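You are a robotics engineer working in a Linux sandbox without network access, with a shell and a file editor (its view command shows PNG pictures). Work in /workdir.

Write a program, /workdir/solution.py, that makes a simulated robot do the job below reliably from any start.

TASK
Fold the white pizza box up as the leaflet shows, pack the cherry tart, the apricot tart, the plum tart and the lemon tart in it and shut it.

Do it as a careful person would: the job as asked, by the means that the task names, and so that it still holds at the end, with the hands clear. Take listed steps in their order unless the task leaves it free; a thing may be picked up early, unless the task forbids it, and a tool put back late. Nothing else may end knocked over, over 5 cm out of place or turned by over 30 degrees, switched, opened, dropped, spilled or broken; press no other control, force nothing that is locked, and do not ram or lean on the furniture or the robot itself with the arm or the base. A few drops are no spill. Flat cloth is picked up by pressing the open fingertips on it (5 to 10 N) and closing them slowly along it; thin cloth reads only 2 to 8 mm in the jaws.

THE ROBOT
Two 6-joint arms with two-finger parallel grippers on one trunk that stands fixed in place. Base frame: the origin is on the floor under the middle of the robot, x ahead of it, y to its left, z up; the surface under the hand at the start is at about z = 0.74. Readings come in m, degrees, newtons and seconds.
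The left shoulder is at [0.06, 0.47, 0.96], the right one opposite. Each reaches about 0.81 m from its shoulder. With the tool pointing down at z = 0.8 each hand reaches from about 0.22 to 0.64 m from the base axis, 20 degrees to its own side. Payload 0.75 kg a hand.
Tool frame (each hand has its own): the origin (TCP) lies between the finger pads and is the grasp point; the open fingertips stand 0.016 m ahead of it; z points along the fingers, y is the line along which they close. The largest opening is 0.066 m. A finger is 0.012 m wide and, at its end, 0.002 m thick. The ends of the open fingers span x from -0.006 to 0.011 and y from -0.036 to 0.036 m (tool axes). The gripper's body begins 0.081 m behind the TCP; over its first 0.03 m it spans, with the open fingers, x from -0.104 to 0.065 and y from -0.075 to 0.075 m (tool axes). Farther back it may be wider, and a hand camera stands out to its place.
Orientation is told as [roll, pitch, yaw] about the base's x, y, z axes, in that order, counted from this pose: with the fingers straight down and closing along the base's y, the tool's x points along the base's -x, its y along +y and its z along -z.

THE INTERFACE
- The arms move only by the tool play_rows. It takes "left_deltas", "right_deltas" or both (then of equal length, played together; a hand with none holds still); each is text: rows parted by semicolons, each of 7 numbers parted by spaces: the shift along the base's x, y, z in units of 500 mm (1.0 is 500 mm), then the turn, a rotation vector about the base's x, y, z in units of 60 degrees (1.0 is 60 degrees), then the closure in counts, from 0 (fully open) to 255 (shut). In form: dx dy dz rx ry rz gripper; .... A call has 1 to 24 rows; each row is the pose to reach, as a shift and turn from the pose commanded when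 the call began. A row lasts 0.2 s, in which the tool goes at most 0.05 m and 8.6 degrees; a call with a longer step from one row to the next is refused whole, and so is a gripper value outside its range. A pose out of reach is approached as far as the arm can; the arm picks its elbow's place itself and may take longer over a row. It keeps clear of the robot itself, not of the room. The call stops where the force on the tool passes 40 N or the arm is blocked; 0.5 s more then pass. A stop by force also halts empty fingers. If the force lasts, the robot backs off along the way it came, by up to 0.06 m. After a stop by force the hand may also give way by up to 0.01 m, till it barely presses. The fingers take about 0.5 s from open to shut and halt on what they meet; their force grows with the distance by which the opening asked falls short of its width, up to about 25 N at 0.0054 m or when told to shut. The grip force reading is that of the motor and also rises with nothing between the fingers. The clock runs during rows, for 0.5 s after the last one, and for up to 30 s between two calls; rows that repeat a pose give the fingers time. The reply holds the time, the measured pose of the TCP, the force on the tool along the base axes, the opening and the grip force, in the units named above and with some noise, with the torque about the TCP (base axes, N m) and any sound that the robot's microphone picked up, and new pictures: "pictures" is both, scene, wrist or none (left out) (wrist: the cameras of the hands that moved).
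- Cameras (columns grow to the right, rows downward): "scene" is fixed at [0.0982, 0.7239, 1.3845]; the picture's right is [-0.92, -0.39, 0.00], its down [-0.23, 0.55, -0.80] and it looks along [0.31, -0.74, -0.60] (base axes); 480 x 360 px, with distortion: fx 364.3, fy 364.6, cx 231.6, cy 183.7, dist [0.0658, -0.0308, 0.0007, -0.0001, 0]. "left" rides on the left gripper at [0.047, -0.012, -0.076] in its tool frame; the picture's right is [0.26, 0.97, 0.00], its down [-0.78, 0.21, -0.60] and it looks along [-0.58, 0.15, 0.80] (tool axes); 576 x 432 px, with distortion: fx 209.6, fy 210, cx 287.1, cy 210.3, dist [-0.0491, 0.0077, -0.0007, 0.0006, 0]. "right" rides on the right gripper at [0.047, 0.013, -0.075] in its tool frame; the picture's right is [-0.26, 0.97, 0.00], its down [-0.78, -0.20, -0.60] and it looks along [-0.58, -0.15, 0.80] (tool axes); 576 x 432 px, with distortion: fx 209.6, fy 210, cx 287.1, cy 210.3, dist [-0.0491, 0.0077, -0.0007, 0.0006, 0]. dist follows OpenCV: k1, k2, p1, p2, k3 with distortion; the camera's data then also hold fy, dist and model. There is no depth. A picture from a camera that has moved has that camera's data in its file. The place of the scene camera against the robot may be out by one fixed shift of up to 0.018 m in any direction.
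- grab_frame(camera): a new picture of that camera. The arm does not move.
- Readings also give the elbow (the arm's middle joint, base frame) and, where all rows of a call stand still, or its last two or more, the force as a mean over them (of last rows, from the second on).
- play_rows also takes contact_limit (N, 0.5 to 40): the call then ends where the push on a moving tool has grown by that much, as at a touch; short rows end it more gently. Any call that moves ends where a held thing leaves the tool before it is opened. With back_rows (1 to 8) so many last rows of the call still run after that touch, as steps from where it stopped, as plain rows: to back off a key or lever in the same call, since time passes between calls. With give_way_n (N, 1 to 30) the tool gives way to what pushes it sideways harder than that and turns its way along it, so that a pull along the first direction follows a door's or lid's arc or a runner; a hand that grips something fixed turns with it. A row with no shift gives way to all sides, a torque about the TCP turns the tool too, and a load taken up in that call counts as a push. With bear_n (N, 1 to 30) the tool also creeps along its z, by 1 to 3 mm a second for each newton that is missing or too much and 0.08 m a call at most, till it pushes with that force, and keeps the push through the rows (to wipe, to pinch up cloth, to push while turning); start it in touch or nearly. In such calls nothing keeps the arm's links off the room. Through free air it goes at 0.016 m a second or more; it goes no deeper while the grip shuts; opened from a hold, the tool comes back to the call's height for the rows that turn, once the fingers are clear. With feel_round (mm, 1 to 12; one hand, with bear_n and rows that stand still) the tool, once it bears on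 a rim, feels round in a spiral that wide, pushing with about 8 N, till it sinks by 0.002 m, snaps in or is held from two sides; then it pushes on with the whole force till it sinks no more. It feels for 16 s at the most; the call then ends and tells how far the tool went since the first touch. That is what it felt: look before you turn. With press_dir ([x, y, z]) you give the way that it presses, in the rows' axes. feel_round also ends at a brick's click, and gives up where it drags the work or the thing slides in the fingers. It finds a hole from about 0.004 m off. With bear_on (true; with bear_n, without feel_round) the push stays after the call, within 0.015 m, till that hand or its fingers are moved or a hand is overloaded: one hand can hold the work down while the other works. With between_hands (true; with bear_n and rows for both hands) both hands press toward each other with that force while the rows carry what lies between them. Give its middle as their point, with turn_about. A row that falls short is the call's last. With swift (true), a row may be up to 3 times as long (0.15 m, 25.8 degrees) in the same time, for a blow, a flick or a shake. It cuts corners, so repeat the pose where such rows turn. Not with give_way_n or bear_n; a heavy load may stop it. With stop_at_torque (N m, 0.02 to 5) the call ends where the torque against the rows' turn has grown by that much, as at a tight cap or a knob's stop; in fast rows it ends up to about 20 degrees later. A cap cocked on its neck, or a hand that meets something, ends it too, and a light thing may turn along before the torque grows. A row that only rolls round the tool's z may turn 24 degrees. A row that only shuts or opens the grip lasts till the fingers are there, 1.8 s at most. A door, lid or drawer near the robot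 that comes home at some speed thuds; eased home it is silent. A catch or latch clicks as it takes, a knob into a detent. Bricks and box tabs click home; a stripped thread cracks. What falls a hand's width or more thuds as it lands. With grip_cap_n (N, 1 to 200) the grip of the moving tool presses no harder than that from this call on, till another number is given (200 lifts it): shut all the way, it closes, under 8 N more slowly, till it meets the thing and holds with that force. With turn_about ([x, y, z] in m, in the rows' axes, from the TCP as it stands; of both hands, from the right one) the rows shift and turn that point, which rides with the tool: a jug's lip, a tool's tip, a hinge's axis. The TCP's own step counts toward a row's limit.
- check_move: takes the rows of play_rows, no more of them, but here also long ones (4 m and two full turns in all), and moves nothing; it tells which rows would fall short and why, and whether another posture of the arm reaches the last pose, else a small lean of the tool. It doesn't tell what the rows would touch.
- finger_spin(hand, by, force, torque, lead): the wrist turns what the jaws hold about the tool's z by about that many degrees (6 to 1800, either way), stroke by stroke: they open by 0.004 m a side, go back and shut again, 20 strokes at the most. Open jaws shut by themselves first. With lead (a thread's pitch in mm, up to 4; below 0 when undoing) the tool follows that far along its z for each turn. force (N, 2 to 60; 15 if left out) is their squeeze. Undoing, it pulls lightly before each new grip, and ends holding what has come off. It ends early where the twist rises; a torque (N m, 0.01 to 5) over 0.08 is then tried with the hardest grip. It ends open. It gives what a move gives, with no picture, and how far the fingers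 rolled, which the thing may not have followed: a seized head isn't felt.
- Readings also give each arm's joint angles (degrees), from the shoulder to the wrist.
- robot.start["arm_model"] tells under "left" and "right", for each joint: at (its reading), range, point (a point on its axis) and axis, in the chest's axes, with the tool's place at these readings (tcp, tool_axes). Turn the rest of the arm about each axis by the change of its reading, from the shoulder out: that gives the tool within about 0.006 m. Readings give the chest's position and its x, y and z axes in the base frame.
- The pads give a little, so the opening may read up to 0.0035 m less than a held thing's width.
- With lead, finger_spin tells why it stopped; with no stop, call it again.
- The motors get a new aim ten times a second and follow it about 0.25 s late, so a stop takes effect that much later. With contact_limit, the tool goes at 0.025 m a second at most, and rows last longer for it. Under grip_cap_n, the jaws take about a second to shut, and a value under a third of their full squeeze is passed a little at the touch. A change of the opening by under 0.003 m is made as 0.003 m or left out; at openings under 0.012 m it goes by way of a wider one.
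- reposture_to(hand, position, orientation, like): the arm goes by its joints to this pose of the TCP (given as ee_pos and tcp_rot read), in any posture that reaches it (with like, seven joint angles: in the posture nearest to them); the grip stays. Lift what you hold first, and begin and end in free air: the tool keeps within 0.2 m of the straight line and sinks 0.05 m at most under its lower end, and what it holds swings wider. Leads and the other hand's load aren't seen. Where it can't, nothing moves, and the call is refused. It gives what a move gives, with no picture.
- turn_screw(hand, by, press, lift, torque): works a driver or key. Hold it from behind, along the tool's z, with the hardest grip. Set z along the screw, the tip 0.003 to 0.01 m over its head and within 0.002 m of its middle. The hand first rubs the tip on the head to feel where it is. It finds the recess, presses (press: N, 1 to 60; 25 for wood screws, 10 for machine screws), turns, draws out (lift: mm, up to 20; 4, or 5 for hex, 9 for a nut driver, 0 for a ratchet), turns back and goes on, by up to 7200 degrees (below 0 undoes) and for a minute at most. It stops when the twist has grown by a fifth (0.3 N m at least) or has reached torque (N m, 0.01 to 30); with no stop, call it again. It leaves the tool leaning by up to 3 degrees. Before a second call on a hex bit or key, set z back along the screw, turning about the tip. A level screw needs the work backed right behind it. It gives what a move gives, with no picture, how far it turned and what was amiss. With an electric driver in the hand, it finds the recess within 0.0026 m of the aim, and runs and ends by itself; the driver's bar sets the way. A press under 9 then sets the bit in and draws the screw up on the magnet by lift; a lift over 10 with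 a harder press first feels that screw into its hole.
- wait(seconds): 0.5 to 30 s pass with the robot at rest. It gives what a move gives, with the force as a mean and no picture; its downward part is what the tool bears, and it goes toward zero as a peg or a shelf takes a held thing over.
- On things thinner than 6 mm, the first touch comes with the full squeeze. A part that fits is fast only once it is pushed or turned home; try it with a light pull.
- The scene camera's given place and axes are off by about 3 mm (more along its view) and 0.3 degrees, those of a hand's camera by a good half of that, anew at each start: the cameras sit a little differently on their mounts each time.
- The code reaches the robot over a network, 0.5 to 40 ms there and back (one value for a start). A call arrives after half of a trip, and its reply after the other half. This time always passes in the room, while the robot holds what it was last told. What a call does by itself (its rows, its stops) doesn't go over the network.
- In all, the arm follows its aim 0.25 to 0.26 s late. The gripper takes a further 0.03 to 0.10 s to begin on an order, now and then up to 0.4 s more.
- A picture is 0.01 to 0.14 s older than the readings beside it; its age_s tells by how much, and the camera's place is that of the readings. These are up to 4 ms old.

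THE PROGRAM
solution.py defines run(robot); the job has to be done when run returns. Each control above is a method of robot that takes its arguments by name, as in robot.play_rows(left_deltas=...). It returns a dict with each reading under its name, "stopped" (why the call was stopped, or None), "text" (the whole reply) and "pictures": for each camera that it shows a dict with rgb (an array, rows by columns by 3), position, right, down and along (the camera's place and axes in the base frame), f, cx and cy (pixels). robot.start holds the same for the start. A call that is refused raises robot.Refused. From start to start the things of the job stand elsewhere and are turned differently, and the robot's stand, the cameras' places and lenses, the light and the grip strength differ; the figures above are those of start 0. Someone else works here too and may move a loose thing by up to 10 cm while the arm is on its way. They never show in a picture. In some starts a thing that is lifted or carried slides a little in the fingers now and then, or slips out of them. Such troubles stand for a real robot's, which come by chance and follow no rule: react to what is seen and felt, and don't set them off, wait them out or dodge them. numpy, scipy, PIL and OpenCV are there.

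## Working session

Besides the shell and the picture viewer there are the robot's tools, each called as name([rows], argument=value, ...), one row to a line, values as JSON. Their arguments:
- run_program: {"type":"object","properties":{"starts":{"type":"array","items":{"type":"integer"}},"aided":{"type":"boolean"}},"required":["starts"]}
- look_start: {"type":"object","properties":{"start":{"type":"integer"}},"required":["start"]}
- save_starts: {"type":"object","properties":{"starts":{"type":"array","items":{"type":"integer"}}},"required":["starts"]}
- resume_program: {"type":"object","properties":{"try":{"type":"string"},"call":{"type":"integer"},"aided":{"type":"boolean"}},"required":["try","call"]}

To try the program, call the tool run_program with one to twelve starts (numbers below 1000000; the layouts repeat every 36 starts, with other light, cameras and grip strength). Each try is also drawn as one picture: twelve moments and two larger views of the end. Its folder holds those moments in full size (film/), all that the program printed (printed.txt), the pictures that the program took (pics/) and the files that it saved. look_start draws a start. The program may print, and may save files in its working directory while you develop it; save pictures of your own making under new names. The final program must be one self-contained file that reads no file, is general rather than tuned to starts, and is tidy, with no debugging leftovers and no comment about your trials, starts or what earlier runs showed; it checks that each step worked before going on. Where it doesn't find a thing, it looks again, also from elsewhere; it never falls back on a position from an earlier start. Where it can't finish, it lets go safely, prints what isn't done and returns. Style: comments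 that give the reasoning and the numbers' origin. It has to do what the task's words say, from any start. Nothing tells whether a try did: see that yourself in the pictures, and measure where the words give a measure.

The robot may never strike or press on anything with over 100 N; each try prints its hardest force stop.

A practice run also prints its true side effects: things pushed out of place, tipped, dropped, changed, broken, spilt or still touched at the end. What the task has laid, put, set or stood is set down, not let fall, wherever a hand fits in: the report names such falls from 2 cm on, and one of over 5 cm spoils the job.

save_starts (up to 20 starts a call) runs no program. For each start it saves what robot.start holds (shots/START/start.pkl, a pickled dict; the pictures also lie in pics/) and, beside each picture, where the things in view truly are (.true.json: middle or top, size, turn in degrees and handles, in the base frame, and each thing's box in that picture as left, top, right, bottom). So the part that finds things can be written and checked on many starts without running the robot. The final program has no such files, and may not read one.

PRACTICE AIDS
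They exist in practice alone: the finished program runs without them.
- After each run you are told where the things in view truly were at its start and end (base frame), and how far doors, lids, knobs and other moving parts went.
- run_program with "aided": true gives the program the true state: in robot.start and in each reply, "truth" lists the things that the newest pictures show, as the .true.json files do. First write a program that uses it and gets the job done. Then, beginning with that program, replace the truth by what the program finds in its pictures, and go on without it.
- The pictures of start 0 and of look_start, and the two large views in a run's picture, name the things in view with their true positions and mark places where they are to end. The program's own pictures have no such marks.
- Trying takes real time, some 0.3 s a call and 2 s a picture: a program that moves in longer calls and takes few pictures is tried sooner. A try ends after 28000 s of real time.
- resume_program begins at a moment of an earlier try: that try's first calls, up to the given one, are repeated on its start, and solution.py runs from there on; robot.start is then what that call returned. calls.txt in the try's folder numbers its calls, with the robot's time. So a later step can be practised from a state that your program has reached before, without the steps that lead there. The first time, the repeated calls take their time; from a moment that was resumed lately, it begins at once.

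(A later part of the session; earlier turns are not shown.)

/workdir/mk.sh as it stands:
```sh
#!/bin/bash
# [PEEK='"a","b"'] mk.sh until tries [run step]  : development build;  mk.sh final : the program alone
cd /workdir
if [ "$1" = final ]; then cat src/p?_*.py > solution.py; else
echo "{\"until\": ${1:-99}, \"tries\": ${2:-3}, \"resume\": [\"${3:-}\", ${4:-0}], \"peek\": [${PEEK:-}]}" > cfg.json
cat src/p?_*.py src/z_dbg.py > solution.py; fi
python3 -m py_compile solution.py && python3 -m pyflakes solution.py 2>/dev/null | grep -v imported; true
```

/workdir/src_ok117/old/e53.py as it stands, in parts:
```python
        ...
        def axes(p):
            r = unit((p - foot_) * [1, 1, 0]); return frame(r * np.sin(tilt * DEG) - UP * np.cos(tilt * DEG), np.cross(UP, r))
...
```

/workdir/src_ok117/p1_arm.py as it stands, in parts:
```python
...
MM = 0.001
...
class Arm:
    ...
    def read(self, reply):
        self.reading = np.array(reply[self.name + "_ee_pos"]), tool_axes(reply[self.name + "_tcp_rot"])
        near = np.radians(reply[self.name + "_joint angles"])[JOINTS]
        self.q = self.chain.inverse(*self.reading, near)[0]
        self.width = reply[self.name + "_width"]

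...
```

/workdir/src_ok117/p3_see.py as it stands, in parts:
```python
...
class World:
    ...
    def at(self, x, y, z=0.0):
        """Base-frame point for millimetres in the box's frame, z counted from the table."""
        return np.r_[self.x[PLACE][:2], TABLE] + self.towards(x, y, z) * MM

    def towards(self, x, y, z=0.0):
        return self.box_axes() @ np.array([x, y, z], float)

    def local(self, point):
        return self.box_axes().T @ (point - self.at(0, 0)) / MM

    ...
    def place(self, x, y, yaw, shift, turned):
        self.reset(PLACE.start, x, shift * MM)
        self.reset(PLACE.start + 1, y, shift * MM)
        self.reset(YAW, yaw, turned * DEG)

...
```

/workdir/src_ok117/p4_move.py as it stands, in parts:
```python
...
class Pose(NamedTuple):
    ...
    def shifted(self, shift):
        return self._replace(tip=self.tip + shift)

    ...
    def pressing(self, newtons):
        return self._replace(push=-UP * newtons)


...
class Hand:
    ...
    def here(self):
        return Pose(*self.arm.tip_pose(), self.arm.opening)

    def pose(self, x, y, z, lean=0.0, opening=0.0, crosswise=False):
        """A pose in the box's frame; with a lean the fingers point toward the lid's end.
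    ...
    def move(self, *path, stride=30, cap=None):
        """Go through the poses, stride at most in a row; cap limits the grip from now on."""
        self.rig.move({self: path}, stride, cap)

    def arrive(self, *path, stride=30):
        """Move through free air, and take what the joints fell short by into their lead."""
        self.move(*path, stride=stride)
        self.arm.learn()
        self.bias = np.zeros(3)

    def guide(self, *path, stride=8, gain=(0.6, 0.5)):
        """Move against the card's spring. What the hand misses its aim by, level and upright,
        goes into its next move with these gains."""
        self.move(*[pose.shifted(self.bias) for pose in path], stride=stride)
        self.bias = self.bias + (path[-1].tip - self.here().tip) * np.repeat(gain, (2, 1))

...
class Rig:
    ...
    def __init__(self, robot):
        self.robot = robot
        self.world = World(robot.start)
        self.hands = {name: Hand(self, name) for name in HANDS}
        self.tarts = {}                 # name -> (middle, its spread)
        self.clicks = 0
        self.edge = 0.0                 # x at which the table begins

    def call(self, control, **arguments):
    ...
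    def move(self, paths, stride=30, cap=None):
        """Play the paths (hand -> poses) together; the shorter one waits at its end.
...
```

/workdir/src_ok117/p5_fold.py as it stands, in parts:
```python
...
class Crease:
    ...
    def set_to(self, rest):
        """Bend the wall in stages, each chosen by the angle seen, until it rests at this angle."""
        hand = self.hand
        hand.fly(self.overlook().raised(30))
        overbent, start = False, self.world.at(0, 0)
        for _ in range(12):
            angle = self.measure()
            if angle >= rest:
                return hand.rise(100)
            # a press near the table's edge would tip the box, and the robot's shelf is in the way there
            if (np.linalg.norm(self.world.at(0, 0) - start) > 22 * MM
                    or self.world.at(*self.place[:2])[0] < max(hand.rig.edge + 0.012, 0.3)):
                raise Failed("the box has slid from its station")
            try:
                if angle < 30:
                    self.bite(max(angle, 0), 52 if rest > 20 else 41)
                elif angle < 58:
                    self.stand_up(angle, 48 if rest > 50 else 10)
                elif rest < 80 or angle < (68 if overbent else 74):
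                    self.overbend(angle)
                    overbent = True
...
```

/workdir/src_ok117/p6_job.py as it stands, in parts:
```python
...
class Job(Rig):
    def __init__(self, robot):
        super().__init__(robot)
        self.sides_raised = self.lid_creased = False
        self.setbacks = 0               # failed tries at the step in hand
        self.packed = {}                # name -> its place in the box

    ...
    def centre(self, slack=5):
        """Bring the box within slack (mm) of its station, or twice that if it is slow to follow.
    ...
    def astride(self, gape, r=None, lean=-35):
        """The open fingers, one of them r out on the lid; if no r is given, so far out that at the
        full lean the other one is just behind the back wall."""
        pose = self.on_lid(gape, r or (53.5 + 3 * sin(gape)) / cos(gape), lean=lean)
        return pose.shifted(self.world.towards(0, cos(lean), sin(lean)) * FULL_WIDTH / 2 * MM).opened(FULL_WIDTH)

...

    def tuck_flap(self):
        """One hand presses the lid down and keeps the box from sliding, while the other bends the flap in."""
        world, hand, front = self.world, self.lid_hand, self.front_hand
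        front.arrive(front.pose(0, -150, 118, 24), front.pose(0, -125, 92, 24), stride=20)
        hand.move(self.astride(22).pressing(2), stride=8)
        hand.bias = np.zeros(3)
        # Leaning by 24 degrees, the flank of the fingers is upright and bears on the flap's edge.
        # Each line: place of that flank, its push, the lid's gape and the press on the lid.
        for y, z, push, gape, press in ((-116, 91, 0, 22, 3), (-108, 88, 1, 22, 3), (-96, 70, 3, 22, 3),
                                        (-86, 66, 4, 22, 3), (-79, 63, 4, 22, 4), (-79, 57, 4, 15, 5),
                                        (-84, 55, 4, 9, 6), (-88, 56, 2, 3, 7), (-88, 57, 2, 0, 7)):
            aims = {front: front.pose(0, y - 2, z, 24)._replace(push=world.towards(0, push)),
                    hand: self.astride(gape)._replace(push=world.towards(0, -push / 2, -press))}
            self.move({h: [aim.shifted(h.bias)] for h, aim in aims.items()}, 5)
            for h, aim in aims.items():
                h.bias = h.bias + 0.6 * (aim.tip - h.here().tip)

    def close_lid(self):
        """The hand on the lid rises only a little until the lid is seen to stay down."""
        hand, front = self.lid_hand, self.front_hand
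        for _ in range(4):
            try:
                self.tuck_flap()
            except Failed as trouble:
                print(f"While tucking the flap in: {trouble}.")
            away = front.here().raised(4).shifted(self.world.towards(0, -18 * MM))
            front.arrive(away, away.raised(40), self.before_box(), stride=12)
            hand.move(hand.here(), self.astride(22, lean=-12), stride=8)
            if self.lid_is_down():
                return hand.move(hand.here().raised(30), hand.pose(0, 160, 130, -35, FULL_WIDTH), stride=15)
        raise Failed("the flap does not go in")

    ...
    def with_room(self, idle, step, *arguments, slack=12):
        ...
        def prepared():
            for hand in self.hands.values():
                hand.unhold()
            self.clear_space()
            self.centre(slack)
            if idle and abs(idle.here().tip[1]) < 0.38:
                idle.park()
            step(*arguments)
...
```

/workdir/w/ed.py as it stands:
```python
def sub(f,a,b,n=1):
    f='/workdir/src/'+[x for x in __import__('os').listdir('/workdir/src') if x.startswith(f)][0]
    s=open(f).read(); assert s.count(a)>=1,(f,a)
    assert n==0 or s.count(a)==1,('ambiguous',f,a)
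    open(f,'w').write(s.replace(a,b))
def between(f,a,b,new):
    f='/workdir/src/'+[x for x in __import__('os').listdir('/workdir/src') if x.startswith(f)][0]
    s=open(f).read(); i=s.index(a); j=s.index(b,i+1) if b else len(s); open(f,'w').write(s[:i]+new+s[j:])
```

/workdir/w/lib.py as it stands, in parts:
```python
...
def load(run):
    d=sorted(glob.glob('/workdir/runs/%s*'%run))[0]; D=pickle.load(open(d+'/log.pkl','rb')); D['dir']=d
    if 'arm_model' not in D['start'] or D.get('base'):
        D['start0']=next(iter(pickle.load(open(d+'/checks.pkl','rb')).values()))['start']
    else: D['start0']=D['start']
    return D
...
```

```bash
cd /workdir && cat w/bites.py | head -50; cat w/b2.py; cat w/tips.py; sed -n 1,60p w/lib.py
```

```text
exec(open('/workdir/w/lib.py').read())
import re as _re
# bites.py RUN... : the widths through each bite, and what it left
for run in sys.argv[1:]:
    D=load(run); L=D['log']; out=open(D['dir']+'/out.txt').read().split('\n')
    M={}
    for l in out:
        m=_re.match(r'(\d+) +measure/observe.* box (\S+) (\S+) \S+ err \S+ \S+ \S+ (.*)play',l)
        if m: M[int(m[1])]=(int(m[2]),int(m[3]),m[4])
    i=0
    while i<len(L):
        if L[i]['tag']=='bite/seat':
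            j=i
            while j<len(L) and L[j]['tag'] in('bite/seat','set_to/bite'): j+=1
            h='left' if 'left_deltas' in L[i]['args'] else 'right'; n=D['base']+i+1
            a=M[max(k for k in M if k<n)]; b=M[min([k for k in M if k>n] or [max(M)])]
            W=world_at(D,n+3); arm=W.arms[h]; p,R=arm.tip_pose(); z=sorted(W.local(p+s*R[:,1]*arm.width/2)[2]-L[i+3]['state']['level'][h] for s in (-1,1))
            print(run,n,h[0],'z %.1f %.1f'%tuple(z),'w',' '.join('%.1f'%(e['rep'][h+'_width']/MM) for e in L[i+2:j][:7]),'| f',' '.join('%.0f'%e['rep'][h+'_finger_force'] for e in L[i+2:j][:6]),'| slid %d %d'%(b[0]-a[0],b[1]-a[1]),b[2].split()[-1:] )
            i=j
        i+=1
exec(open('/workdir/w/lib.py').read())
# b2.py RUN... : per bite: hand, widths after each stage, greatest force read
for run in sys.argv[1:]:
    D=load(run); L=D['log']; i=0; txt=run+':'
    while i<len(L):
        if L[i]['tag']=='bite/seat':
            j=i
            while j<len(L) and L[j]['tag'] in('bite/seat','set_to/bite'): j+=1
            h='left' if 'left_deltas' in L[i]['args'] else 'right'
            w=[e['rep'][h+'_width']/MM for e in L[i+3:j][:6]]; F=[np.linalg.norm(e['rep'][h+'_wrist_force']) for e in L[i+3:j][:6]]
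            k=next((k for k,x in enumerate(w) if x<0.45*w[0]),None); st=any('force' in str(e['rep'].get('stopped')) for e in L[i:j])
            txt+=' %s%d[%s F%d]'%(h[0],w[0],'STOP' if st else 'ok' if k is None and len(w)>4 else 'early' if k is None else 'slip%d'%k,max(F))
            i=j
        i+=1
    print(txt[:420])
exec(open('/workdir/w/lib.py').read())
# tips.py RUN hand a-b ... : fingertips in the box frame as believed
D=load(sys.argv[1]); hs=[h for h in HANDS if h[0] in sys.argv[2]]
for a in sys.argv[3:]:
    lo,_,hi=a.partition('-')
    for n in range(int(lo),int(hi or lo)+1):
        if n-D['base']>len(D['log']): break
        e=D['log'][n-D['base']-1]
        if 'left_ee_pos' not in e['rep']: continue
        W=world_at(D,n); txt=''
        for h in hs:
            if len(hs)>1 and h+'_deltas' not in e['args'] and e['args'].get('hand')!=h: continue
            arm=W.arms[h]; p,R=arm.tip_pose(); B=W.box_axes(); g=arm.tip_pose(e['state']['goal'][h])[0]
            f=lambda v:'(%6.1f %6.1f %5.1f)'%tuple(v)
            txt+=' %s %s %s w%.1f z%s F%s miss%s L%.1f'%(h[0],f(W.local(p-R[:,1]*arm.width/2)),f(W.local(p+R[:,1]*arm.width/2)),arm.width/MM,np.round(np.degrees(np.arcsin((B.T@R[:,2])[:2]))).astype(int),np.round(B.T@e['rep'][h+'_wrist_force']).astype(int),np.round(B.T@(p-g)/MM,1),e['state']['level'][h])
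        print(n,e['tag'].split('/')[-1],txt,(e['rep'].get('stopped') or '')[:30])
import glob,pickle,json,time,sys
src=''.join(open(f).read() for f in sorted(glob.glob('/workdir/src/p[1-6]_*.py')))
exec(compile(src,'parts','exec'))
np.set_printoptions(precision=2, suppress=True, linewidth=200)
def shot(s):
    S=pickle.load(open(f'/workdir/shots/{s}/start.pkl','rb')); T={}
    for f in glob.glob(f'/workdir/shots/{s}/pics/*.true.json'):
        for t in json.load(open(f))['things']: T[t['name']]=t
    return S,T
def load(run):
    d=sorted(glob.glob('/workdir/runs/%s*'%run))[0]; D=pickle.load(open(d+'/log.pkl','rb')); D['dir']=d
    if 'arm_model' not in D['start'] or D.get('base'):
        D['start0']=next(iter(pickle.load(open(d+'/checks.pkl','rb')).values()))['start']
    else: D['start0']=D['start']
    return D
def world_at(D,n):
    """World with the state that was logged at absolute call n, and arms as last read."""
    L=D['log']; i=n-D.get('base',0)-1
    W=World(D['start0']); st=L[i]['state']; W.x[:]=st['x']
    if st['P'] is not None: W.P=st['P'].astype(float); W.P=(W.P+W.P.T)/2+1e-12*np.eye(len(W.P))
    rep=next((e['rep'] for e in L[i::-1] if 'left_ee_pos' in e['rep']),D['start'])
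    for h,a in W.arms.items(): a.read(rep)
    return W
def views_at(D,W,*ns):
    return [W.view(k,p) for n in ns for k,p in D['log'][n-D.get('base',0)-1]['rep']['pictures'].items()]
def draw(W,v,sc=2,frames=None):
    im=(255*(np.clip(v.rgb,0,255)/255)**0.75).astype(np.uint8)[:,:,::-1]; im=cv2.resize(im,None,fx=sc,fy=sc,interpolation=cv2.INTER_CUBIC)
    m=W.marks_in(v,frames or W.frames(),np.ones(len(MARK_PANEL),bool))
    for p,c,b,s in zip(m['pixels'],m['clear'],m['band'],m['sure']):
        cv2.circle(im,tuple(np.round((p+0.5)*sc-0.5).astype(int)),1,(0,255,0) if c else (0,128,255) if b else (255,0,255) if s else (255,128,0),-1)
    return im
```

```bash
cd /workdir && for r in 30 31 34 32 16; do grep -E "flap=.*measure|measure.*flap=|lower_lid" runs/117_start$r/out.txt | tail -2 | sed 's/be[-+]=[^ ]* //g; s/play.*//' | cut -c1-130; done; python3 w/tips.py 117_start31 lr 644-658 | cut -c1-230; python3 w/tips.py 117_start30 lr 705-719 | cut -c1-230
```

```text
576   measure/observe ll q0.98 box 429 -64 -1.7 err -0.3 -3.8 0.3 flap=52.7~1(51.1) 
705   lower_lid/observe sr q0.95 box 421 -45 -1.3 err -5.9 -1.6 -0.3 lid=58.1~2(58.2) flap=48.0~13(50.6) 
527   measure/observe ll q0.98 box 409 -47 -2.9 err -0.8 -3.3 0.1 flap=53.9~1(51.2) 
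644   lower_lid/observe sr q1.00 box 406 -47 -4.3 err -4.7 -1.7 -0.3 lid=60.2~4(57.5) flap=48.0~13(50.7) 
600   measure/observe ll q0.98 box 426 -58 -2.2 err 0.7 -3.3 -0.2 flap=53.5~1(51.3) 
758   lower_lid/observe sr q1.00 box 416 -41 -1.5 err -3.1 -2.6 -0.5 lid=61.0~5(58.1) flap=48.0~13(50.8) 
721   measure/observe ll q0.98 box 407 -54 -0.5 err 1.1 -1.5 0.5 flap=54.0~1(50.6) 
880   lower_lid/observe sr q0.99 box 410 -38 -1.3 err -1.9 0.7 0.7 lid=60.4~2(59.8) flap=22.0~4(50.0) 
540   measure/observe ll q0.98 box 415 -51 -2.7 err 6.5 -2.2 0.3 flap=54.0~1(51.3) 
657   lower_lid/observe sr q1.00 box 413 -49 -3.7 err 3.4 0.2 0.3 lid=57.7~2(57.2) flap=32.0~4(50.8) 
645 lower_lid  l (   1.5   42.0  80.0) (   1.2  106.3  65.6) w65.9 z[  0 -13] F[1 1 1] miss[ 1.4 -2.2  4.7] L1.1 
646 tuck_flap  r (   2.0 -123.7  95.0) (   2.0 -123.7  95.0) w0.0 z[ 0 24] F[ 7  4 -1] miss[2.  1.3 1. ] L2.0 
647 tuck_flap  l (   0.8   42.9  76.1) (   0.8   96.8  38.2) w65.9 z[  0 -35] F[ 4 -3  1] miss[ 0.8 -1.2  1.1] L1.1 
648 tuck_flap  l (  -0.1   43.3  72.9) (  -0.2   97.3  35.2) w65.9 z[  0 -35] F[ 3 -3  0] miss[-0.1 -0.8 -1.9] L1.1 r (  -0.3 -118.1  93.1) (  -0.3 -118.1  93.1) w0.0 z[ 0 24] F[ 0  1 -1] miss[-0.3 -0.1  0.1] L2.0 
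649 tuck_flap  l (  -0.6   44.2  73.1) (  -0.7   98.3  35.4) w65.9 z[  0 -35] F[ 2 -2 -1] miss[-0.7 -0.2 -2.9] L1.1 r (   0.0 -109.6  89.7) (   0.0 -109.6  89.7) w0.0 z[ 0 24] F[ 3  2 -2] miss[-0.2  0.3 -0.3] L2.0 
650 tuck_flap  l (  -1.0   43.3  74.7) (  -1.0   97.4  37.1) w65.9 z[  0 -35] F[ 3 -1 -2] miss[-1.5 -1.  -2.3] L1.1 r (  -0.3  -97.4  74.1) (  -0.3  -97.4  74.1) w0.0 z[ 0 24] F[ 0 -2  0] miss[-0.5  0.8  1.8] L2.0 
651 tuck_flap  l (  -0.2   44.0  74.4) (  -0.3   98.1  36.8) w65.9 z[  0 -35] F[0 1 0] miss[-1.3 -0.7 -2.6] L1.1 r (   0.1  -87.4  68.3) (   0.1  -87.4  68.3) w0.0 z[ 0 24] F[-1 -3 -2] miss[-0.3  1.2  1.3] L2.0 
652 tuck_flap  l (  -0.0   45.4  73.2) (  -0.2   99.5  35.7) w65.9 z[  0 -35] F[1 2 1] miss[-1.3  0.7 -4. ] L1.1 r (   0.5  -81.3  65.2) (   0.5  -81.3  65.2) w0.0 z[ 0 24] F[-2 -4 -2] miss[0.2 0.6 1.3] L2.0 
653 tuck_flap  l (   0.5   44.0  70.7) (   0.5   98.0  32.9) w65.9 z[  0 -35] F[2 3 4] miss[-0.7  0.1 -0.2] L1.1 r (  -0.3  -81.4  58.1) (  -0.3  -81.4  58.1) w0.0 z[ 0 24] F[ 2 -2 -3] miss[-0.3  0.3  0.3] L2.0 
654 tuck_flap  l (   1.6   42.4  69.4) (   1.7   96.0  31.0) w65.9 z[  0 -36] F[-3  5  9] miss[ 0.7 -1.7  6. ] L1.1 r (  -0.1  -86.8  55.4) (  -0.1  -86.8  55.4) w0.0 z[ 0 24] F[-2 -5 -4] miss[-0.3 -0.3 -0.9] L2.0 
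655 tuck_flap  l (   2.1   42.8  62.5) (   2.2   96.1  23.7) w65.9 z[  0 -36] F[ 1  2 12] miss[ 2.2 -2.6  9.2] L1.1 r (  -0.4  -91.3  55.6) (  -0.4  -91.3  55.6) w0.0 z[ 0 24] F[7 3 0] miss[-0.7 -1.3 -2.7] L2.0 
656 tuck_flap  l (   2.4   42.4  62.4) (   2.7   95.7  23.3) w66.1 z[  1 -36] F[-7  7 15] miss[ 3.9 -3.9 15.4] L1.1 r (  -0.0  -90.8  59.0) (  -0.0  -90.8  59.0) w0.0 z[ 0 24] F[ 2 -2  0] miss[-0.6 -1.6 -1.8] L2.0 
657 close_lid  r ( -13.6 -184.5 123.5) ( -13.6 -184.5 123.5) w0.0 z[ 0 24] F[ 4  3 -1] miss[1.4 0.6 1.5] L2.0 
658 close_lid  l (   1.1   44.1  76.4) (   1.1  108.6  62.5) w65.9 z[  0 -12] F[-5  5 -2] miss[1.1 0.1 1.4] L1.1 
706 lower_lid  l (   0.1   41.7  80.3) (   0.3  106.1  65.9) w65.9 z[  0 -13] F[-2  2 -2] miss[ 0.2 -2.4  5.5] L0.6 
707 tuck_flap  r (   0.7 -124.7  93.5) (   0.7 -124.7  93.5) w0.0 z[ 0 24] F[-1 -1 -2] miss[0.7 0.3 0.1] L1.4 
708 tuck_flap  l (   0.0   42.7  77.4) (   0.3   96.6  39.3) w65.9 z[  0 -35] F[0 1 1] miss[ 0.1 -1.4  2.8] L0.6 
709 tuck_flap  l (  -0.5   43.5  74.2) (  -0.2   97.5  36.5) w65.9 z[  0 -35] F[-6  4 -1] miss[-0.3 -0.5 -0.2] L0.6 r (   0.4 -117.2  91.3) (   0.4 -117.2  91.3) w0.0 z[ 0 24] F[-1 -1 -2] miss[ 0.4  0.8 -1.1] L1.4 
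710 tuck_flap  l (  -0.3   43.4  75.0) (  -0.0   97.3  37.1) w65.9 z[  0 -35] F[-3  1  0] miss[-0.4 -1.   0.4] L0.6 r (  -1.3 -109.7  89.0) (  -1.3 -109.7  89.0) w0.0 z[ 0 24] F[-6 -3 -3] miss[-1.1  0.7 -1.1] L1.4 
711 tuck_flap  l (  -0.3   43.6  74.8) (  -0.0   97.6  37.0) w65.9 z[  0 -35] F[-2  1  0] miss[-0.5 -1.1  0.6] L0.6 r (   0.6  -97.4  72.9) (   0.6  -97.4  72.9) w0.0 z[ 0 24] F[-8 -7 -3] miss[0.  1.3 0.6] L1.4 
712 tuck_flap  l (  -0.2   43.6  75.0) (   0.1   97.6  37.2) w65.9 z[  0 -35] F[-1  2  2] miss[-0.4 -1.4  1. ] L0.6 r (   0.6  -87.9  67.8) (   0.6  -87.9  67.8) w0.0 z[ 0 24] F[-1 -3 -2] miss[0.4 1.1 0.4] L1.4 
713 tuck_flap  l (  -0.2   44.2  74.2) (  -0.1   97.8  36.2) w65.7 z[  0 -35] F[-3  3  2] miss[-0.6 -1.2  0.4] L0.6 r (   0.7  -82.1  62.7) (   0.7  -82.1  62.7) w0.0 z[ 0 24] F[-3 -4 -4] miss[ 0.8 -0.  -1.4] L1.4 
714 tuck_flap  l (   0.6   43.3  72.4) (   0.7   97.0  34.2) w65.9 z[  0 -35] F[-5  5  5] miss[ 0.1 -2.1  5.7] L0.6 r (   0.6  -81.3  57.9) (   0.6  -81.3  57.9) w0.0 z[ 0 24] F[-4 -7 -4] miss[ 1.1  0.1 -1.2] L1.4 
715 tuck_flap  l (   1.1   42.7  71.2) (   1.6   96.1  32.5) w65.9 z[  0 -36] F[-6  9 13] miss[ 1.2 -3.4 13.3] L0.6 r (   1.0  -84.5  56.0) (   1.0  -84.5  56.0) w0.0 z[ 0 24] F[ 6  0 -5] miss[ 1.9  1.7 -1.4] L1.4 
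716 tuck_flap  l (   2.9   41.2  69.6) (   4.0   94.3  30.2) w66.1 z[  1 -37] F[-4  8 20] miss[ 4.1 -6.  22.9] L0.6 r (   1.2  -93.9  53.1) (   1.2  -93.9  53.1) w0.0 z[ 0 24] F[ 1 -2 -5] miss[ 2.7 -2.8 -5.6] L1.4 
717 tuck_flap  l (   3.9   40.8  69.5) (   5.1   93.1  29.2) w66.1 z[  1 -38] F[-12  14  27] miss[ 7.2 -8.8 33.2] L0.6 r (   0.8  -95.4  55.1) (   0.8  -95.4  55.1) w0.0 z[ 0 23] F[ 1 -5 -8] miss[ 2.9 -6.7 -7.1] L1.4 
718 close_lid  r ( -14.2 -184.3 122.2) ( -14.2 -184.3 122.2) w0.0 z[ 0 24] F[ 2  2 -2] miss[0.8 0.7 0.8] L1.4 
719 close_lid  l (   1.9   42.9  78.6) (   2.0  107.2  64.4) w65.9 z[  0 -13] F[-4  6 -1] miss[ 2.  -1.2  3.9] L0.6 
```

```bash
cd /workdir && cat > w/e5.py <<'EOF'
exec(open('w/ed.py').read())
between('p6', "    def tuck_flap(self):", "    def close_lid(self):", '''    def tuck_flap(self):
        """One hand holds the lid ajar and keeps the box from sliding, while the other bends the
        flap in past the inner wall. Only when the lid is half way down may that hand draw back."""
        world, hand, front = self.world, self.lid_hand, self.front_hand

        def flank(y, z, push):
            # leaning by 24 degrees, the flank of the shut fingers is upright and bears on the flap's edge
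            return front.pose(0, y - 2, z, 24)._replace(push=world.towards(0, push))

        front.arrive(front.pose(0, -150, 118, 24), flank(-123, 92, 0), stride=20)
        hand.bias = np.zeros(3)
        hand.guide(self.astride(22).pressing(2))
        hand.guide(self.astride(22)._replace(push=world.towards(0, -2, -3)), gain=(0, 0.6))
        for y, z, push in ((-116, 91, 0), (-108, 88, 1), (-96, 70, 3), (-86, 66, 4), (-79, 63, 4), (-78, 58, 4)):
            front.guide(flank(y, z, push), stride=5, gain=(0.6, 0.6))
        # The edge has to slide down the flank, which so near the hinge takes 15 to 20 N.
        # Its friction then holds the box, and the finger behind the back wall is taken off.
        for press in range(3, 20, 3):
            hand.guide(self.astride(9, lean=-29).pressing(press), stride=5, gain=(0, 0))
            if world.local(hand.here().tip - hand.here().axes[:, 1] * world.sense * hand.arm.width / 2)[2] - hand.level < 62.5:
                break
        self.move({front: [flank(-83, 56, 3).shifted(front.bias), flank(-90, 57, 0)],
                   hand: [self.astride(0, lean=-29).pressing(min(press, 10))]}, 3)

''')
sub('p5', '''        overbent, start = False, self.world.at(0, 0)
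''', '''        # A press near the table's edge would tip the box, and the robot's shelf is in the way there.
        # After a setback the box has just been placed as well as can be.
        overbent, start, nearest = False, self.world.at(0, 0), max(hand.rig.edge + 0.012, 0.3)
        if hand.rig.setbacks:
            nearest = min(nearest, self.world.at(*self.place[:2])[0] - 5 * MM)
''')
sub('p5', '''            # a press near the table's edge would tip the box, and the robot's shelf is in the way there
            if (np.linalg.norm(self.world.at(0, 0) - start) > 22 * MM
                    or self.world.at(*self.place[:2])[0] < max(hand.rig.edge + 0.012, 0.3)):
''', '''            if np.linalg.norm(self.world.at(0, 0) - start) > 22 * MM or self.world.at(*self.place[:2])[0] < nearest:
''')
sub('p6', "            self.centre(slack)\n", "            self.centre(5 if self.setbacks else slack)\n")
sub('p6', "        self.setbacks = 0               # failed tries at the step in hand\n", "")
sub('p4', "        self.clicks = 0\n", "        self.clicks = 0\n        self.setbacks = 0               # failed tries at the step in hand\n")
sub('p6', "tries=8", "tries=10")
EOF
python3 w/e5.py; grep "STEP 17" runs/117_start3[014]/out.txt; PEEK='"tuck_flap"' ./mk.sh 99 3 117_start30 17
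```

```text
runs/117_start30/out.txt:== STEP 17 shutting the lid call 693 t1215 real 704 level 0.6 1.4 
runs/117_start31/out.txt:== STEP 17 shutting the lid call 632 t1098 real 626 level 1.1 2.0 
runs/117_start34/out.txt:== STEP 17 shutting the lid call 746 t1267 real 734 level 0.3 1.7 
```

resume_program(try="117_start30", call=693, aided=true)

```text
start 30: the program ran to its end; ended at 1286 s after 56 calls; force stops 0; side effects: none; picture: runs/118_start30/film.png
truly, at the start (base frame, m): white pizza box middle [0.328, 0.085, 0.741], turned -9.0 degrees; cherry tart middle [0.336, 0.513, 0.751], turned 115.0 degrees; white pizza box inside top [0.328, 0.087, 0.743], turned -9.0 degrees; apricot tart middle [0.286, -0.371, 0.751], turned 92.0 degrees; plum tart middle [0.502, 0.521, 0.751], turned -134.0 degrees; lemon tart middle [0.355, -0.232, 0.751], turned -160.0 degrees; white pizza box right lid wing middle [0.469, 0.305, 0.741], turned to 0.0 degrees (shut 90.0, open 0.0); white pizza box lid middle [0.364, 0.318, 0.741], turned to 0.0 degrees (shut 90.0, open 0.0); white pizza box lid flap middle [0.381, 0.428, 0.741], turned to 0.0 degrees (shut 90.0, open 0.0); white pizza box wall top middle [0.305, -0.062, 0.741], turned to -0.0 degrees (shut 90.0, open 0.0); white pizza box inner wall middle [0.301, -0.088, 0.741], turned to 0.0 degrees (shut 90.0, open 0.0); white pizza box front wall middle [0.309, -0.034, 0.741], turned to -0.0 degrees (shut 90.0, open 0.0); white pizza box right back ear middle [0.46, 0.186, 0.741], turned to 0.0 degrees (shut 90.0, open 0.0); white pizza box back wall middle [0.346, 0.204, 0.741], turned to -0.0 degrees (shut 90.0, open 0.0); white pizza box left front ear middle [0.195, -0.018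, 0.741], turned to -0.0 degrees (shut 90.0, open 0.0); white pizza box left lid wing middle [0.26, 0.338, 0.741], turned to 0.0 degrees (shut 90.0, open 0.0)
truly, at the end (base frame, m): white pizza box inside top [0.428, -0.037, 0.743], turned -1.0 degrees; white pizza box wall top middle [0.426, -0.133, 0.79], turned to 85.1 degrees (shut 90.0, open 0.0); white pizza box front wall middle [0.426, -0.136, 0.766], turned to 89.4 degrees (shut 90.0, open 0.0); white pizza box inner wall middle [0.426, -0.129, 0.766], turned to 94.0 degrees (shut 90.0, open 0.0)
truly, parts that move: white pizza box right lid wing turns from 90 (shut) to 0 (open) degrees: 0 at the start, 0 to 163.7 on the way, 88.5 at the end; white pizza box lid turns from 90 (shut) to 0 (open) degrees: 0 at the start, -1.2 to 94.6 on the way, 94.6 at the end; white pizza box lid flap turns from 90 (shut) to 0 (open) degrees: 0 at the start, 0 to 105 on the way, 85.1 at the end; white pizza box wall top turns from 90 (shut) to 0 (open) degrees: -0 at the start, -0.3 to 107.7 on the way, 85.1 at the end; white pizza box inner wall turns from 90 (shut) to 0 (open) degrees: 0 at the start, 0 to 108.9 on the way, 94 at the end; white pizza box front wall turns from 90 (shut) to 0 (open) degrees: -0 at the start, -0.2 to 89.9 on the way, 89.4 at the end; white pizza box right back ear turns from 90 (shut) to 0 (open) degrees: 0 at the start, -7 to 169.1 on the way, 89.6 at the end; white pizza box back wall turns from 90 (shut) to 0 (open) degrees: -0 at the start, -0.3 to 90.5 on the way, 87.5 at the end
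```

```bash
cd /workdir && cut -c1-200 runs/118_start30/out.txt | sed 's/be[-+]=[0-9]* //g; s/wing[-+]=[0-9]* //g' | head -50; python3 w/tips.py 118_start30 lr 707-740 | grep tuck | cut -c1-230
```

```text
== STEP 17 shutting the lid call 693 t1215 real 0 level 0.6 1.4 
698   shut/observe sr q0.94 box 423 -44 -1.0 err -3.6 -1.2 -0.0 play 0.09
705   lower_lid/observe sr q0.95 box 424 -44 -1.1 err -3.5 -1.2 -0.1 lid=60.3~4(56.5) flap=48.0~13(50.6) be-=85.6~2(90.0) play 0.10
707 peek tuck_flap w0.0 f17.5 back=90 lid=61 flap=50 [ 425. -136.]
709 peek tuck_flap w65.9 f0.1 back=90 lid=63 flap=50 [ 425. -136.]
711 peek tuck_flap w65.9 f0.0 back=90 lid=66 flap=50 [ 425. -136.]
713 peek tuck_flap w0.0 f17.7 back=90 lid=66 flap=50 [ 425. -136.]
715 peek tuck_flap w0.0 f17.3 back=90 lid=66 flap=50 [ 425. -136.]
717 peek tuck_flap w0.0 f17.4 back=89 lid=68 flap=75 [ 425. -136.]
719 peek tuck_flap w0.0 f17.5 back=88 lid=68 flap=91 [ 426. -136.]
721 peek tuck_flap w0.0 f16.9 back=88 lid=69 flap=100 [ 427. -136.]
723 peek tuck_flap w0.0 f17.1 back=88 lid=70 flap=102 [ 427. -136.]
725 peek tuck_flap w65.9 f0.1 back=90 lid=69 flap=105 [ 427. -136.]
727 peek tuck_flap w65.9 f0.2 back=86 lid=79 flap=102 [ 427. -136.]
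729 peek tuck_flap w65.9 f0.2 back=87 lid=85 flap=98 [ 426. -133.]
731 peek tuck_flap w0.0 f17.1 back=88 lid=94 flap=86 [ 426. -133.]
737   lid_is_down/observe slr q0.90 box 420 -42 -0.9 err -7.8 -2.7 0.1 lid=88.7~1(94.5) flap=35.9~4(85.2) be-=85.7~2(?90.0) play 0.17
745   lid_is_down/observe slr q0.91 box 421 -41 -1.0 err -7.0 -2.3 -0.0 lid=91.3~1(94.6) flap=32.0~4(?85.1) be-=83.8~1(89.6) play 0.14
DONE 745 pics 11 real 40 {'front': 89, 'top': 85, 'inner': 94, 'back': 88, 'lid': 95, 'flap': 85, 'side-': 90, 'fe-': 90, 'be-': 90, 'wing-': 88, 'side+': 90, 'fe+': 90, 'be+': 90, 'wing+': 88}
707 tuck_flap  r (   0.9 -123.9  93.4) (   0.9 -123.9  93.4) w0.0 z[ 0 24] F[ 3  3 -1] miss[0.9 1.1 0.1] L1.4 
709 tuck_flap  l (  -0.1   43.7  77.3) (   0.6   97.6  39.4) w65.9 z[  0 -35] F[ 7 -5  2] miss[ 0.2 -0.4  2.8] L0.6 
711 tuck_flap  l (  -0.5   43.2  73.7) (  -0.4   97.1  35.8) w65.9 z[  0 -35] F[-6  5  1] miss[-0.3 -1.1  0.6] L0.6 
713 tuck_flap  r (   1.4 -117.8  91.8) (   1.4 -117.8  91.8) w0.0 z[ 0 24] F[ 0  0 -2] miss[ 1.4  0.2 -0.6] L1.4 
715 tuck_flap  r (  -0.4 -109.9  89.3) (  -0.4 -109.9  89.3) w0.0 z[ 0 24] F[-1  0 -2] miss[ 0.4  0.2 -0.5] L1.4 
717 tuck_flap  r (  -0.6  -96.7  72.0) (  -0.6  -96.7  72.0) w0.0 z[ 0 24] F[ 0 -1 -1] miss[0.  1.5 0.2] L1.4 
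719 tuck_flap  r (  -0.6  -86.9  67.3) (  -0.6  -86.9  67.3) w0.0 z[ 0 24] F[ 2  0 -2] miss[-0.4  2.  -0.1] L1.4 
721 tuck_flap  r (   1.2  -80.7  65.5) (   1.2  -80.7  65.5) w0.0 z[ 0 24] F[ 1 -2 -2] miss[1.1 1.9 1. ] L1.4 
723 tuck_flap  r (   1.6  -79.3  61.4) (   1.6  -79.3  61.4) w0.0 z[ 0 24] F[ 2  0 -2] miss[2.2 2.5 2.6] L1.4 
725 tuck_flap  l (   1.3   40.6  71.6) (   1.5   97.8  38.9) w65.9 z[  1 -30] F[ 4 -4  7] miss[ 1.6 -3.9 11. ] L0.6 
727 tuck_flap  l (   0.8   43.8  65.7) (   0.7  101.2  33.3) w65.9 z[  0 -29] F[1 0 6] miss[ 0.9 -0.6  5.3] L0.6 
729 tuck_flap  l (  -0.2   45.7  59.4) (  -0.7  103.4  27.5) w65.9 z[  0 -29] F[-1  2  6] miss[-0.3  1.5 -0.8] L0.6 
731 tuck_flap  l (  -0.8   45.3  49.0) (  -1.1  103.2  17.5) w65.9 z[  0 -29] F[-8  7  4] miss[-1.   1.4 -3.4] L0.6 r (   0.6  -91.4  58.9) (   0.6  -91.4  58.9) w0.0 z[ 0 24] F[ 0  2 -2] miss[0.6 0.6 0.5] L1.4 
```

```bash
cd /workdir && python3 - <<'EOF'
exec(open('w/ed.py').read())
sub('p6', "            if world.local(hand.here().tip - hand.here().axes[:, 1] * world.sense * hand.arm.width / 2)[2] - hand.level < 62.5:", "            if hand.here().tip[2] < self.astride(11, lean=-29).tip[2]:")
sub('p6', "which so near the hinge takes 15 to 20 N.", "which so near the hinge takes 8 N or more.")
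EOF
awk '/STEP 16/,/STEP 17/' runs/117_start21/out.txt | cut -c1-160; n=$(grep "STEP 16" runs/117_start21/out.txt | sed 's/.*call //; s/ .*//'); python3 w/tips.py 117_start21 lr $n-$((n+50)) | cut -c1-150 | grep -v "^[0-9]* [a-z_]* *$"
```

```text
== STEP 16 packing the lemon tart call 605 t1054 real 628 level 1.1 1.2 
While packing the lemon tart: the lemon tart is not in the fingers.
626   <module>/find_box_again slr q0.96 box 403 -43 -5.3 err -0.1 3.1 0.7 play 0.20
626   <module>/find_box_again slr q0.96 box 403 -43 -5.3 err 0.1 2.9 0.7 play 0.21
638   pack/observe rs q1.00 box 403 -42 -5.4 err 0.0 4.3 0.6 play 0.08
== STEP 17 shutting the lid call 643 t1112 real 657 level 1.1 1.2 
605 pack  l (  38.5  419.3 210.1) (  42.4  479.4 210.1) w60.2 z[15 -1] F[-2  0 -4] miss[ 2.3 -0.7  0.6] L1.1 
606 rise  r (  54.3 -446.3 225.7) (  47.4 -386.7 225.8) w60.0 z[12  1] F[3 1 1] miss[2.  1.4 3.8] L1.2 
607 reposture  r ( 195.2 -413.9 141.2) ( 186.3 -354.5 141.2) w60.0 z[16  2] F[-14  -3   1] miss[140.9  33.7 -80.8] L1.2 
608 pick  r ( 202.5 -415.4 112.7) ( 192.5 -350.2 112.8) w66.0 z[16  2] F[9 2 1] miss[3.6 1.  5.9] L1.2 
610 pick  r ( 212.8 -410.6  59.7) ( 202.4 -345.4  59.6) w66.0 z[15  2] F[12  2 -1] miss[ 0.5 -0.3  1.1] L1.2 
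612 pick  r ( 226.6 -405.5  10.5) ( 216.2 -340.4  10.8) w66.0 z[15  3] F[10  3 -3] miss[1.  2.1 0.4] L1.2 
613 pick  r ( 220.0 -375.3  10.0) ( 220.0 -375.3  10.0) w0.0 z[15  2] F[ 7  1 -2] miss[-0.4 -0.2 -0.2] L1.2 
614 pick  r ( 221.6 -373.9  44.1) ( 221.6 -373.9  44.1) w0.0 z[15  3] F[4 1 0] miss[1.1 1.2 3.8] L1.2 
615 withdraw  l (  40.7  415.5 213.6) (  45.2  481.4 213.5) w66.0 z[16 -1] F[ 6 -1 -2] miss[ 1.8 -0.6 -1.4] L1.1 
616 withdraw  r ( 219.2 -374.0  47.0) ( 219.2 -374.0  47.0) w0.0 z[15  3] F[0 0 1] miss[-2.  -0.   0.2] L1.2 
617 withdraw  r ( 206.0 -375.2  90.7) ( 206.0 -375.2  90.7) w0.0 z[15  3] F[-7 -1 -2] miss[-3.6  0.7  0.5] L1.2 
618 rise  r ( 205.0 -374.5 114.9) ( 205.0 -374.5 114.9) w0.0 z[15  3] F[7 1 0] miss[-1.   0.7  3.6] L1.2 
619 reposture  r ( -21.7 -213.2 242.0) ( -21.7 -213.2 242.0) w0.0 z[11 10] F[10  8  1] miss[-227.7  162.   130.8] L1.2 
620 look_down  r (  -1.5 -236.6 242.0) ( -45.1 -187.3 242.3) w65.8 z[11 10] F[-6 -4 -4] miss[-3.3 -2.   0.3] L1.2 
621 rise  l (  39.9  415.5 242.9) (  44.5  481.3 242.9) w66.0 z[16 -1] F[-7  1 -6] miss[-0.4 -0.3  1.1] L1.1 
622 reposture  l ( -29.7  307.8 245.4) (  -7.0  369.8 245.5) w66.0 z[15 -5] F[14 -6  3] miss[ -60.1 -110.1    3.8] L1.1 
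623 look_down  l ( -30.1  307.6 244.8) (  -7.2  369.6 244.7) w66.0 z[15 -5] F[-3  0 -3] miss[ 1.4 -1.4  3. ] L1.1 
627 reposture  l ( -15.9  441.0 259.0) ( -14.9  507.0 259.1) w66.0 z[0 0] F[-16   0  -6] miss[  2.6 134.8  14.1] L1.1 
628 reposture  r ( 229.6 -375.7 136.1) ( 215.6 -311.4 135.7) w65.8 z[15  3] F[-15  -4   0] miss[ 247.3 -132.  -106.2] L1.2 
629 pick  r ( 235.8 -374.5 106.8) ( 221.8 -310.2 106.6) w65.8 z[15  3] F[10  2 -2] miss[ 2.   0.3 -0.1] L1.2 
631 pick  r ( 247.5 -370.0  57.8) ( 233.6 -305.7  57.7) w65.8 z[15  3] F[11  3 -1] miss[ 2.1  1.1 -0.8] L1.2 
633 pick  r ( 257.3 -367.6  10.9) ( 243.6 -303.3  11.1) w65.8 z[15  3] F[-4  0 -2] miss[-0.7  0.3  0.8] L1.2 
634 pick  r ( 255.6 -357.6  11.2) ( 245.7 -312.7  11.3) w46.0 z[15  3] F[ 0  0 -1] miss[-0.5  0.6  1. ] L1.2 
635 pick  r ( 255.2 -358.3  39.0) ( 245.3 -312.6  39.1) w46.7 z[14  3] F[13  4 -2] miss[-0.9  0.3 -1.2] L1.2 
636 pack  r ( -13.6  -43.4  78.5) ( -53.2  -18.6  78.7) w46.7 z[ 7 12] F[-1 -2 -2] miss[-0.5 -2.7  0.6] L1.2 
639 put  r ( -13.1  -41.9  33.8) ( -52.7  -17.2  33.7) w46.7 z[ 8 13] F[ 2  2 -4] miss[ 0.  -1.3 -4.3] L1.2 
640 put  r ( -15.8  -42.9  13.1) ( -55.5  -18.2  13.2) w46.7 z[ 8 13] F[-2 -5  1] miss[-2.8 -2.3  0.1] L1.2 
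641 put  r (  -7.9  -44.6  73.6) ( -58.6  -13.0  73.7) w59.7 z[ 8 13] F[ 3  5 -2] miss[-0.4 -0.6  0.6] L1.2 
643 pack  r ( 257.8 -368.1  82.2) ( 244.9 -309.8  82.5) w59.7 z[15  3] F[-7 -2  0] miss[ 0.1 -2.6  5.3] L1.2 
644 rise  r ( 256.6 -370.1 111.4) ( 243.9 -311.8 111.6) w59.7 z[15  3] F[-9 -2 -4] miss[-1.1 -2.   0.3] L1.2 
645 reposture  r ( -14.9 -211.5 109.8) ( -14.8 -157.0 134.2) w59.7 z[ 0 24] F[13  7 -4] miss[-266.6  155.1   10.7] L1.2 
646 shut  r ( -15.6 -184.2 121.8) ( -15.6 -184.2 121.8) w0.0 z[ 0 24] F[ 4  4 -1] miss[-0.6  0.8  0.6] L1.2 
649 reposture  l (   2.0  357.1 274.8) (   1.2  395.3 221.0) w66.0 z[  0 -55] F[3 0 5] miss[ 20.1 -95.7 -13.2] L1.1 
650 get_behind_lid  l (   0.9  329.7  83.4) (   0.9  329.7  83.4) w0.0 z[  0 -55] F[-9  0  1] miss[ 0.9 -0.1 -3.1] L1.1 
651 get_behind_lid  l (  -0.6  283.9  85.1) (  -0.6  283.9  85.1) w0.0 z[  0 -55] F[ 6  1 -2] miss[-0.6 -1.  -1.4] L1.1 
652 lower_lid  l (  -2.2   99.9 210.4) (  -2.2   99.9 210.4) w0.0 z[  0 -35] F[-3  2 -2] miss[-2.2  0.3  2.9] L1.1 
653 lower_lid  l (   1.5    4.7 113.9) (   1.8   68.9  99.7) w65.8 z[  0 -12] F[-1  2  1] miss[1.6 0.8 5.9] L1.1 
```

```bash
cd /workdir && cat > w/mv.py <<'EOF'
exec(open('/workdir/w/lib.py').read())
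# mv.py RUN... : when tarts moved without being held
for run in sys.argv[1:]:
    D=load(run); last={}
    for t in D['start'].get('truth') or []:
        if 'tart' in t['name']: last[t['name']]=(0,np.array(t['centre']))
    for i,e in enumerate(D['log']):
        n=D['base']+i+1
        for t in (e['rep'].get('truth') or []) if e['rep'].get('pictures') else []:
            if 'tart' in t['name']:
                c=np.array(t['centre'])
                if t['name'] in last:
                    m,p=last[t['name']]; d=np.linalg.norm(c-p)/MM
                    tags=[x['tag'].split('/')[-1] for x in D['log'][m:n]]
                    if d>3 and 'put' not in tags and c[2]<0.76: print(run,t['name'],m,n,'moved %.0f'%d,(p/MM).round(),(c/MM).round(),list(dict.fromkeys(tags))[-6:])
                last[t['name']]=(n,c)
EOF
python3 w/mv.py $(ls runs | grep -E "^11[017]_" ) | cut -c1-220
```

```text
110_start27 apricot tart 616 618 moved 90 [ 559. -450.  751.] [ 526. -534.  751.] ['pick']
110_start29 plum tart 677 679 moved 46 [546. 389. 751.] [534. 433. 751.] ['pick']
110_start29 plum tart 679 681 moved 16 [534. 433. 751.] [529. 448. 751.] ['pick']
110_start29 cherry tart 722 738 moved 3 [452.  -4. 754.] [453.  -7. 754.] ['shut', 'observe']
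110_start29 apricot tart 722 738 moved 4 [448. -71. 754.] [450. -75. 754.] ['shut', 'observe']
110_start29 plum tart 722 738 moved 4 [384.   0. 754.] [386.  -3. 754.] ['shut', 'observe']
110_start29 lemon tart 722 738 moved 4 [381. -72. 754.] [383. -76. 754.] ['shut', 'observe']
110_start3 cherry tart 15 17 moved 76 [581. 374. 751.] [597. 300. 751.] ['pick']
111_start13 apricot tart 693 709 moved 3 [451. -71. 754.] [452. -68. 754.] ['tuck_lid_in', 'observe']
111_start13 plum tart 693 709 moved 4 [385.  -4. 754.] [386.   0. 754.] ['tuck_lid_in', 'observe']
111_start13 lemon tart 693 709 moved 3 [385. -69. 754.] [385. -66. 754.] ['tuck_lid_in', 'observe']
111_start17 plum tart 57 59 moved 68 [218. 310. 751.] [240. 246. 751.] ['pick']
111_start17 cherry tart 723 739 moved 6 [449.  -5. 754.] [445.  -1. 754.] ['tuck_lid_in', 'observe']
111_start17 apricot tart 723 739 moved 5 [444. -73. 754.] [440. -70. 754.] ['tuck_lid_in', 'observe']
111_start17 plum tart 723 739 moved 6 [381.  -3. 754.] [377.   2. 754.] ['tuck_lid_in', 'observe']
111_start17 lemon tart 723 739 moved 6 [377. -69. 754.] [373. -65. 754.] ['tuck_lid_in', 'observe']
111_start26 apricot tart 647 649 moved 56 [ 352. -472.  751.] [ 312. -433.  751.] ['pick']
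111_start35 cherry tart 876 892 moved 13 [451.  -7. 754.] [452.   6. 754.] ['tuck_lid_in', 'observe']
111_start35 apricot tart 876 892 moved 12 [448. -75. 754.] [448. -63. 754.] ['tuck_lid_in', 'observe']
111_start35 plum tart 876 892 moved 14 [381.  -4. 754.] [383.  10. 754.] ['tuck_lid_in', 'observe']
111_start35 lemon tart 876 892 moved 13 [380. -74. 754.] [381. -61. 754.] ['tuck_lid_in', 'observe']
111_start35 cherry tart 908 914 moved 51 [452.   6. 754.] [457. -45. 754.] ['reposture', 'get_behind_lid', 'tuck_lid_in', 'observe']
111_start35 apricot tart 908 914 moved 55 [448. -63. 754.] [ 454. -118.  754.] ['reposture', 'get_behind_lid', 'tuck_lid_in', 'observe']
111_start35 plum tart 908 914 moved 51 [383.  10. 754.] [387. -41. 754.] ['reposture', 'get_behind_lid', 'tuck_lid_in', 'observe']
111_start35 lemon tart 908 914 moved 57 [381. -61. 754.] [ 386. -118.  754.] ['reposture', 'get_behind_lid', 'tuck_lid_in', 'observe']
111_start8 cherry tart 618 634 moved 3 [451.  -9. 754.] [452.  -6. 754.] ['tuck_lid_in', 'observe']
111_start8 plum tart 618 634 moved 3 [385.  -7. 754.] [386.  -4. 754.] ['tuck_lid_in', 'observe']
117_start21 lemon tart 609 611 moved 4 [ 582. -445.  751.] [ 585. -442.  751.] ['pick']
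117_start21 lemon tart 611 624 moved 48 [ 585. -442.  751.] [ 619. -408.  751.] ['pick', 'withdraw', 'rise', 'reposture', 'look_down', 'find_box_again']
117_start30 apricot tart 28 30 moved 85 [ 286. -371.  751.] [ 346. -431.  751.] ['pick']
117_start30 cherry tart 705 720 moved 4 [459.  -5. 754.] [461.  -8. 754.] ['lower_lid', 'tuck_flap', 'close_lid', 'observe']
117_start30 apricot tart 705 720 moved 3 [458. -76. 754.] [459. -79. 754.] ['lower_lid', 'tuck_flap', 'close_lid', 'observe']
117_start30 lemon tart 705 720 moved 3 [393. -73. 754.] [394. -76. 754.] ['lower_lid', 'tuck_flap', 'close_lid', 'observe']
117_start31 apricot tart 661 675 moved 3 [444. -78. 754.] [445. -81. 754.] ['tuck_flap', 'close_lid', 'observe']
117_start32 plum tart 807 809 moved 78 [363. 409. 751.] [310. 466. 751.] ['pick']
117_start32 cherry tart 880 895 moved 4 [448.  -3. 754.] [450.  -6. 754.] ['lower_lid', 'tuck_flap', 'close_lid', 'observe']
117_start32 apricot tart 880 895 moved 3 [444. -70. 754.] [445. -73. 754.] ['lower_lid', 'tuck_flap', 'close_lid', 'observe']
117_start32 lemon tart 880 895 moved 3 [377. -69. 754.] [378. -72. 754.] ['lower_lid', 'tuck_flap', 'close_lid', 'observe']
117_start33 plum tart 691 706 moved 3 [388.  -3. 754.] [387.   0. 754.] ['lower_lid', 'tuck_flap', 'close_lid', 'observe']
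117_start34 lemon tart 704 706 moved 57 [ 512. -378.  751.] [ 457. -363.  751.] ['pick']
117_start34 lemon tart 706 715 moved 42 [ 457. -363.  751.] [ 416. -352.  751.] ['withdraw', 'reposture', 'look_down', 'rise', 'find_box_again']
117_start34 cherry tart 758 773 moved 4 [455.  -3. 754.] [458.  -5. 754.] ['lower_lid', 'tuck_flap', 'close_lid', 'observe']
117_start34 plum tart 758 773 moved 3 [389.  -1. 754.] [392.  -2. 754.] ['lower_lid', 'tuck_flap', 'close_lid', 'observe']
```

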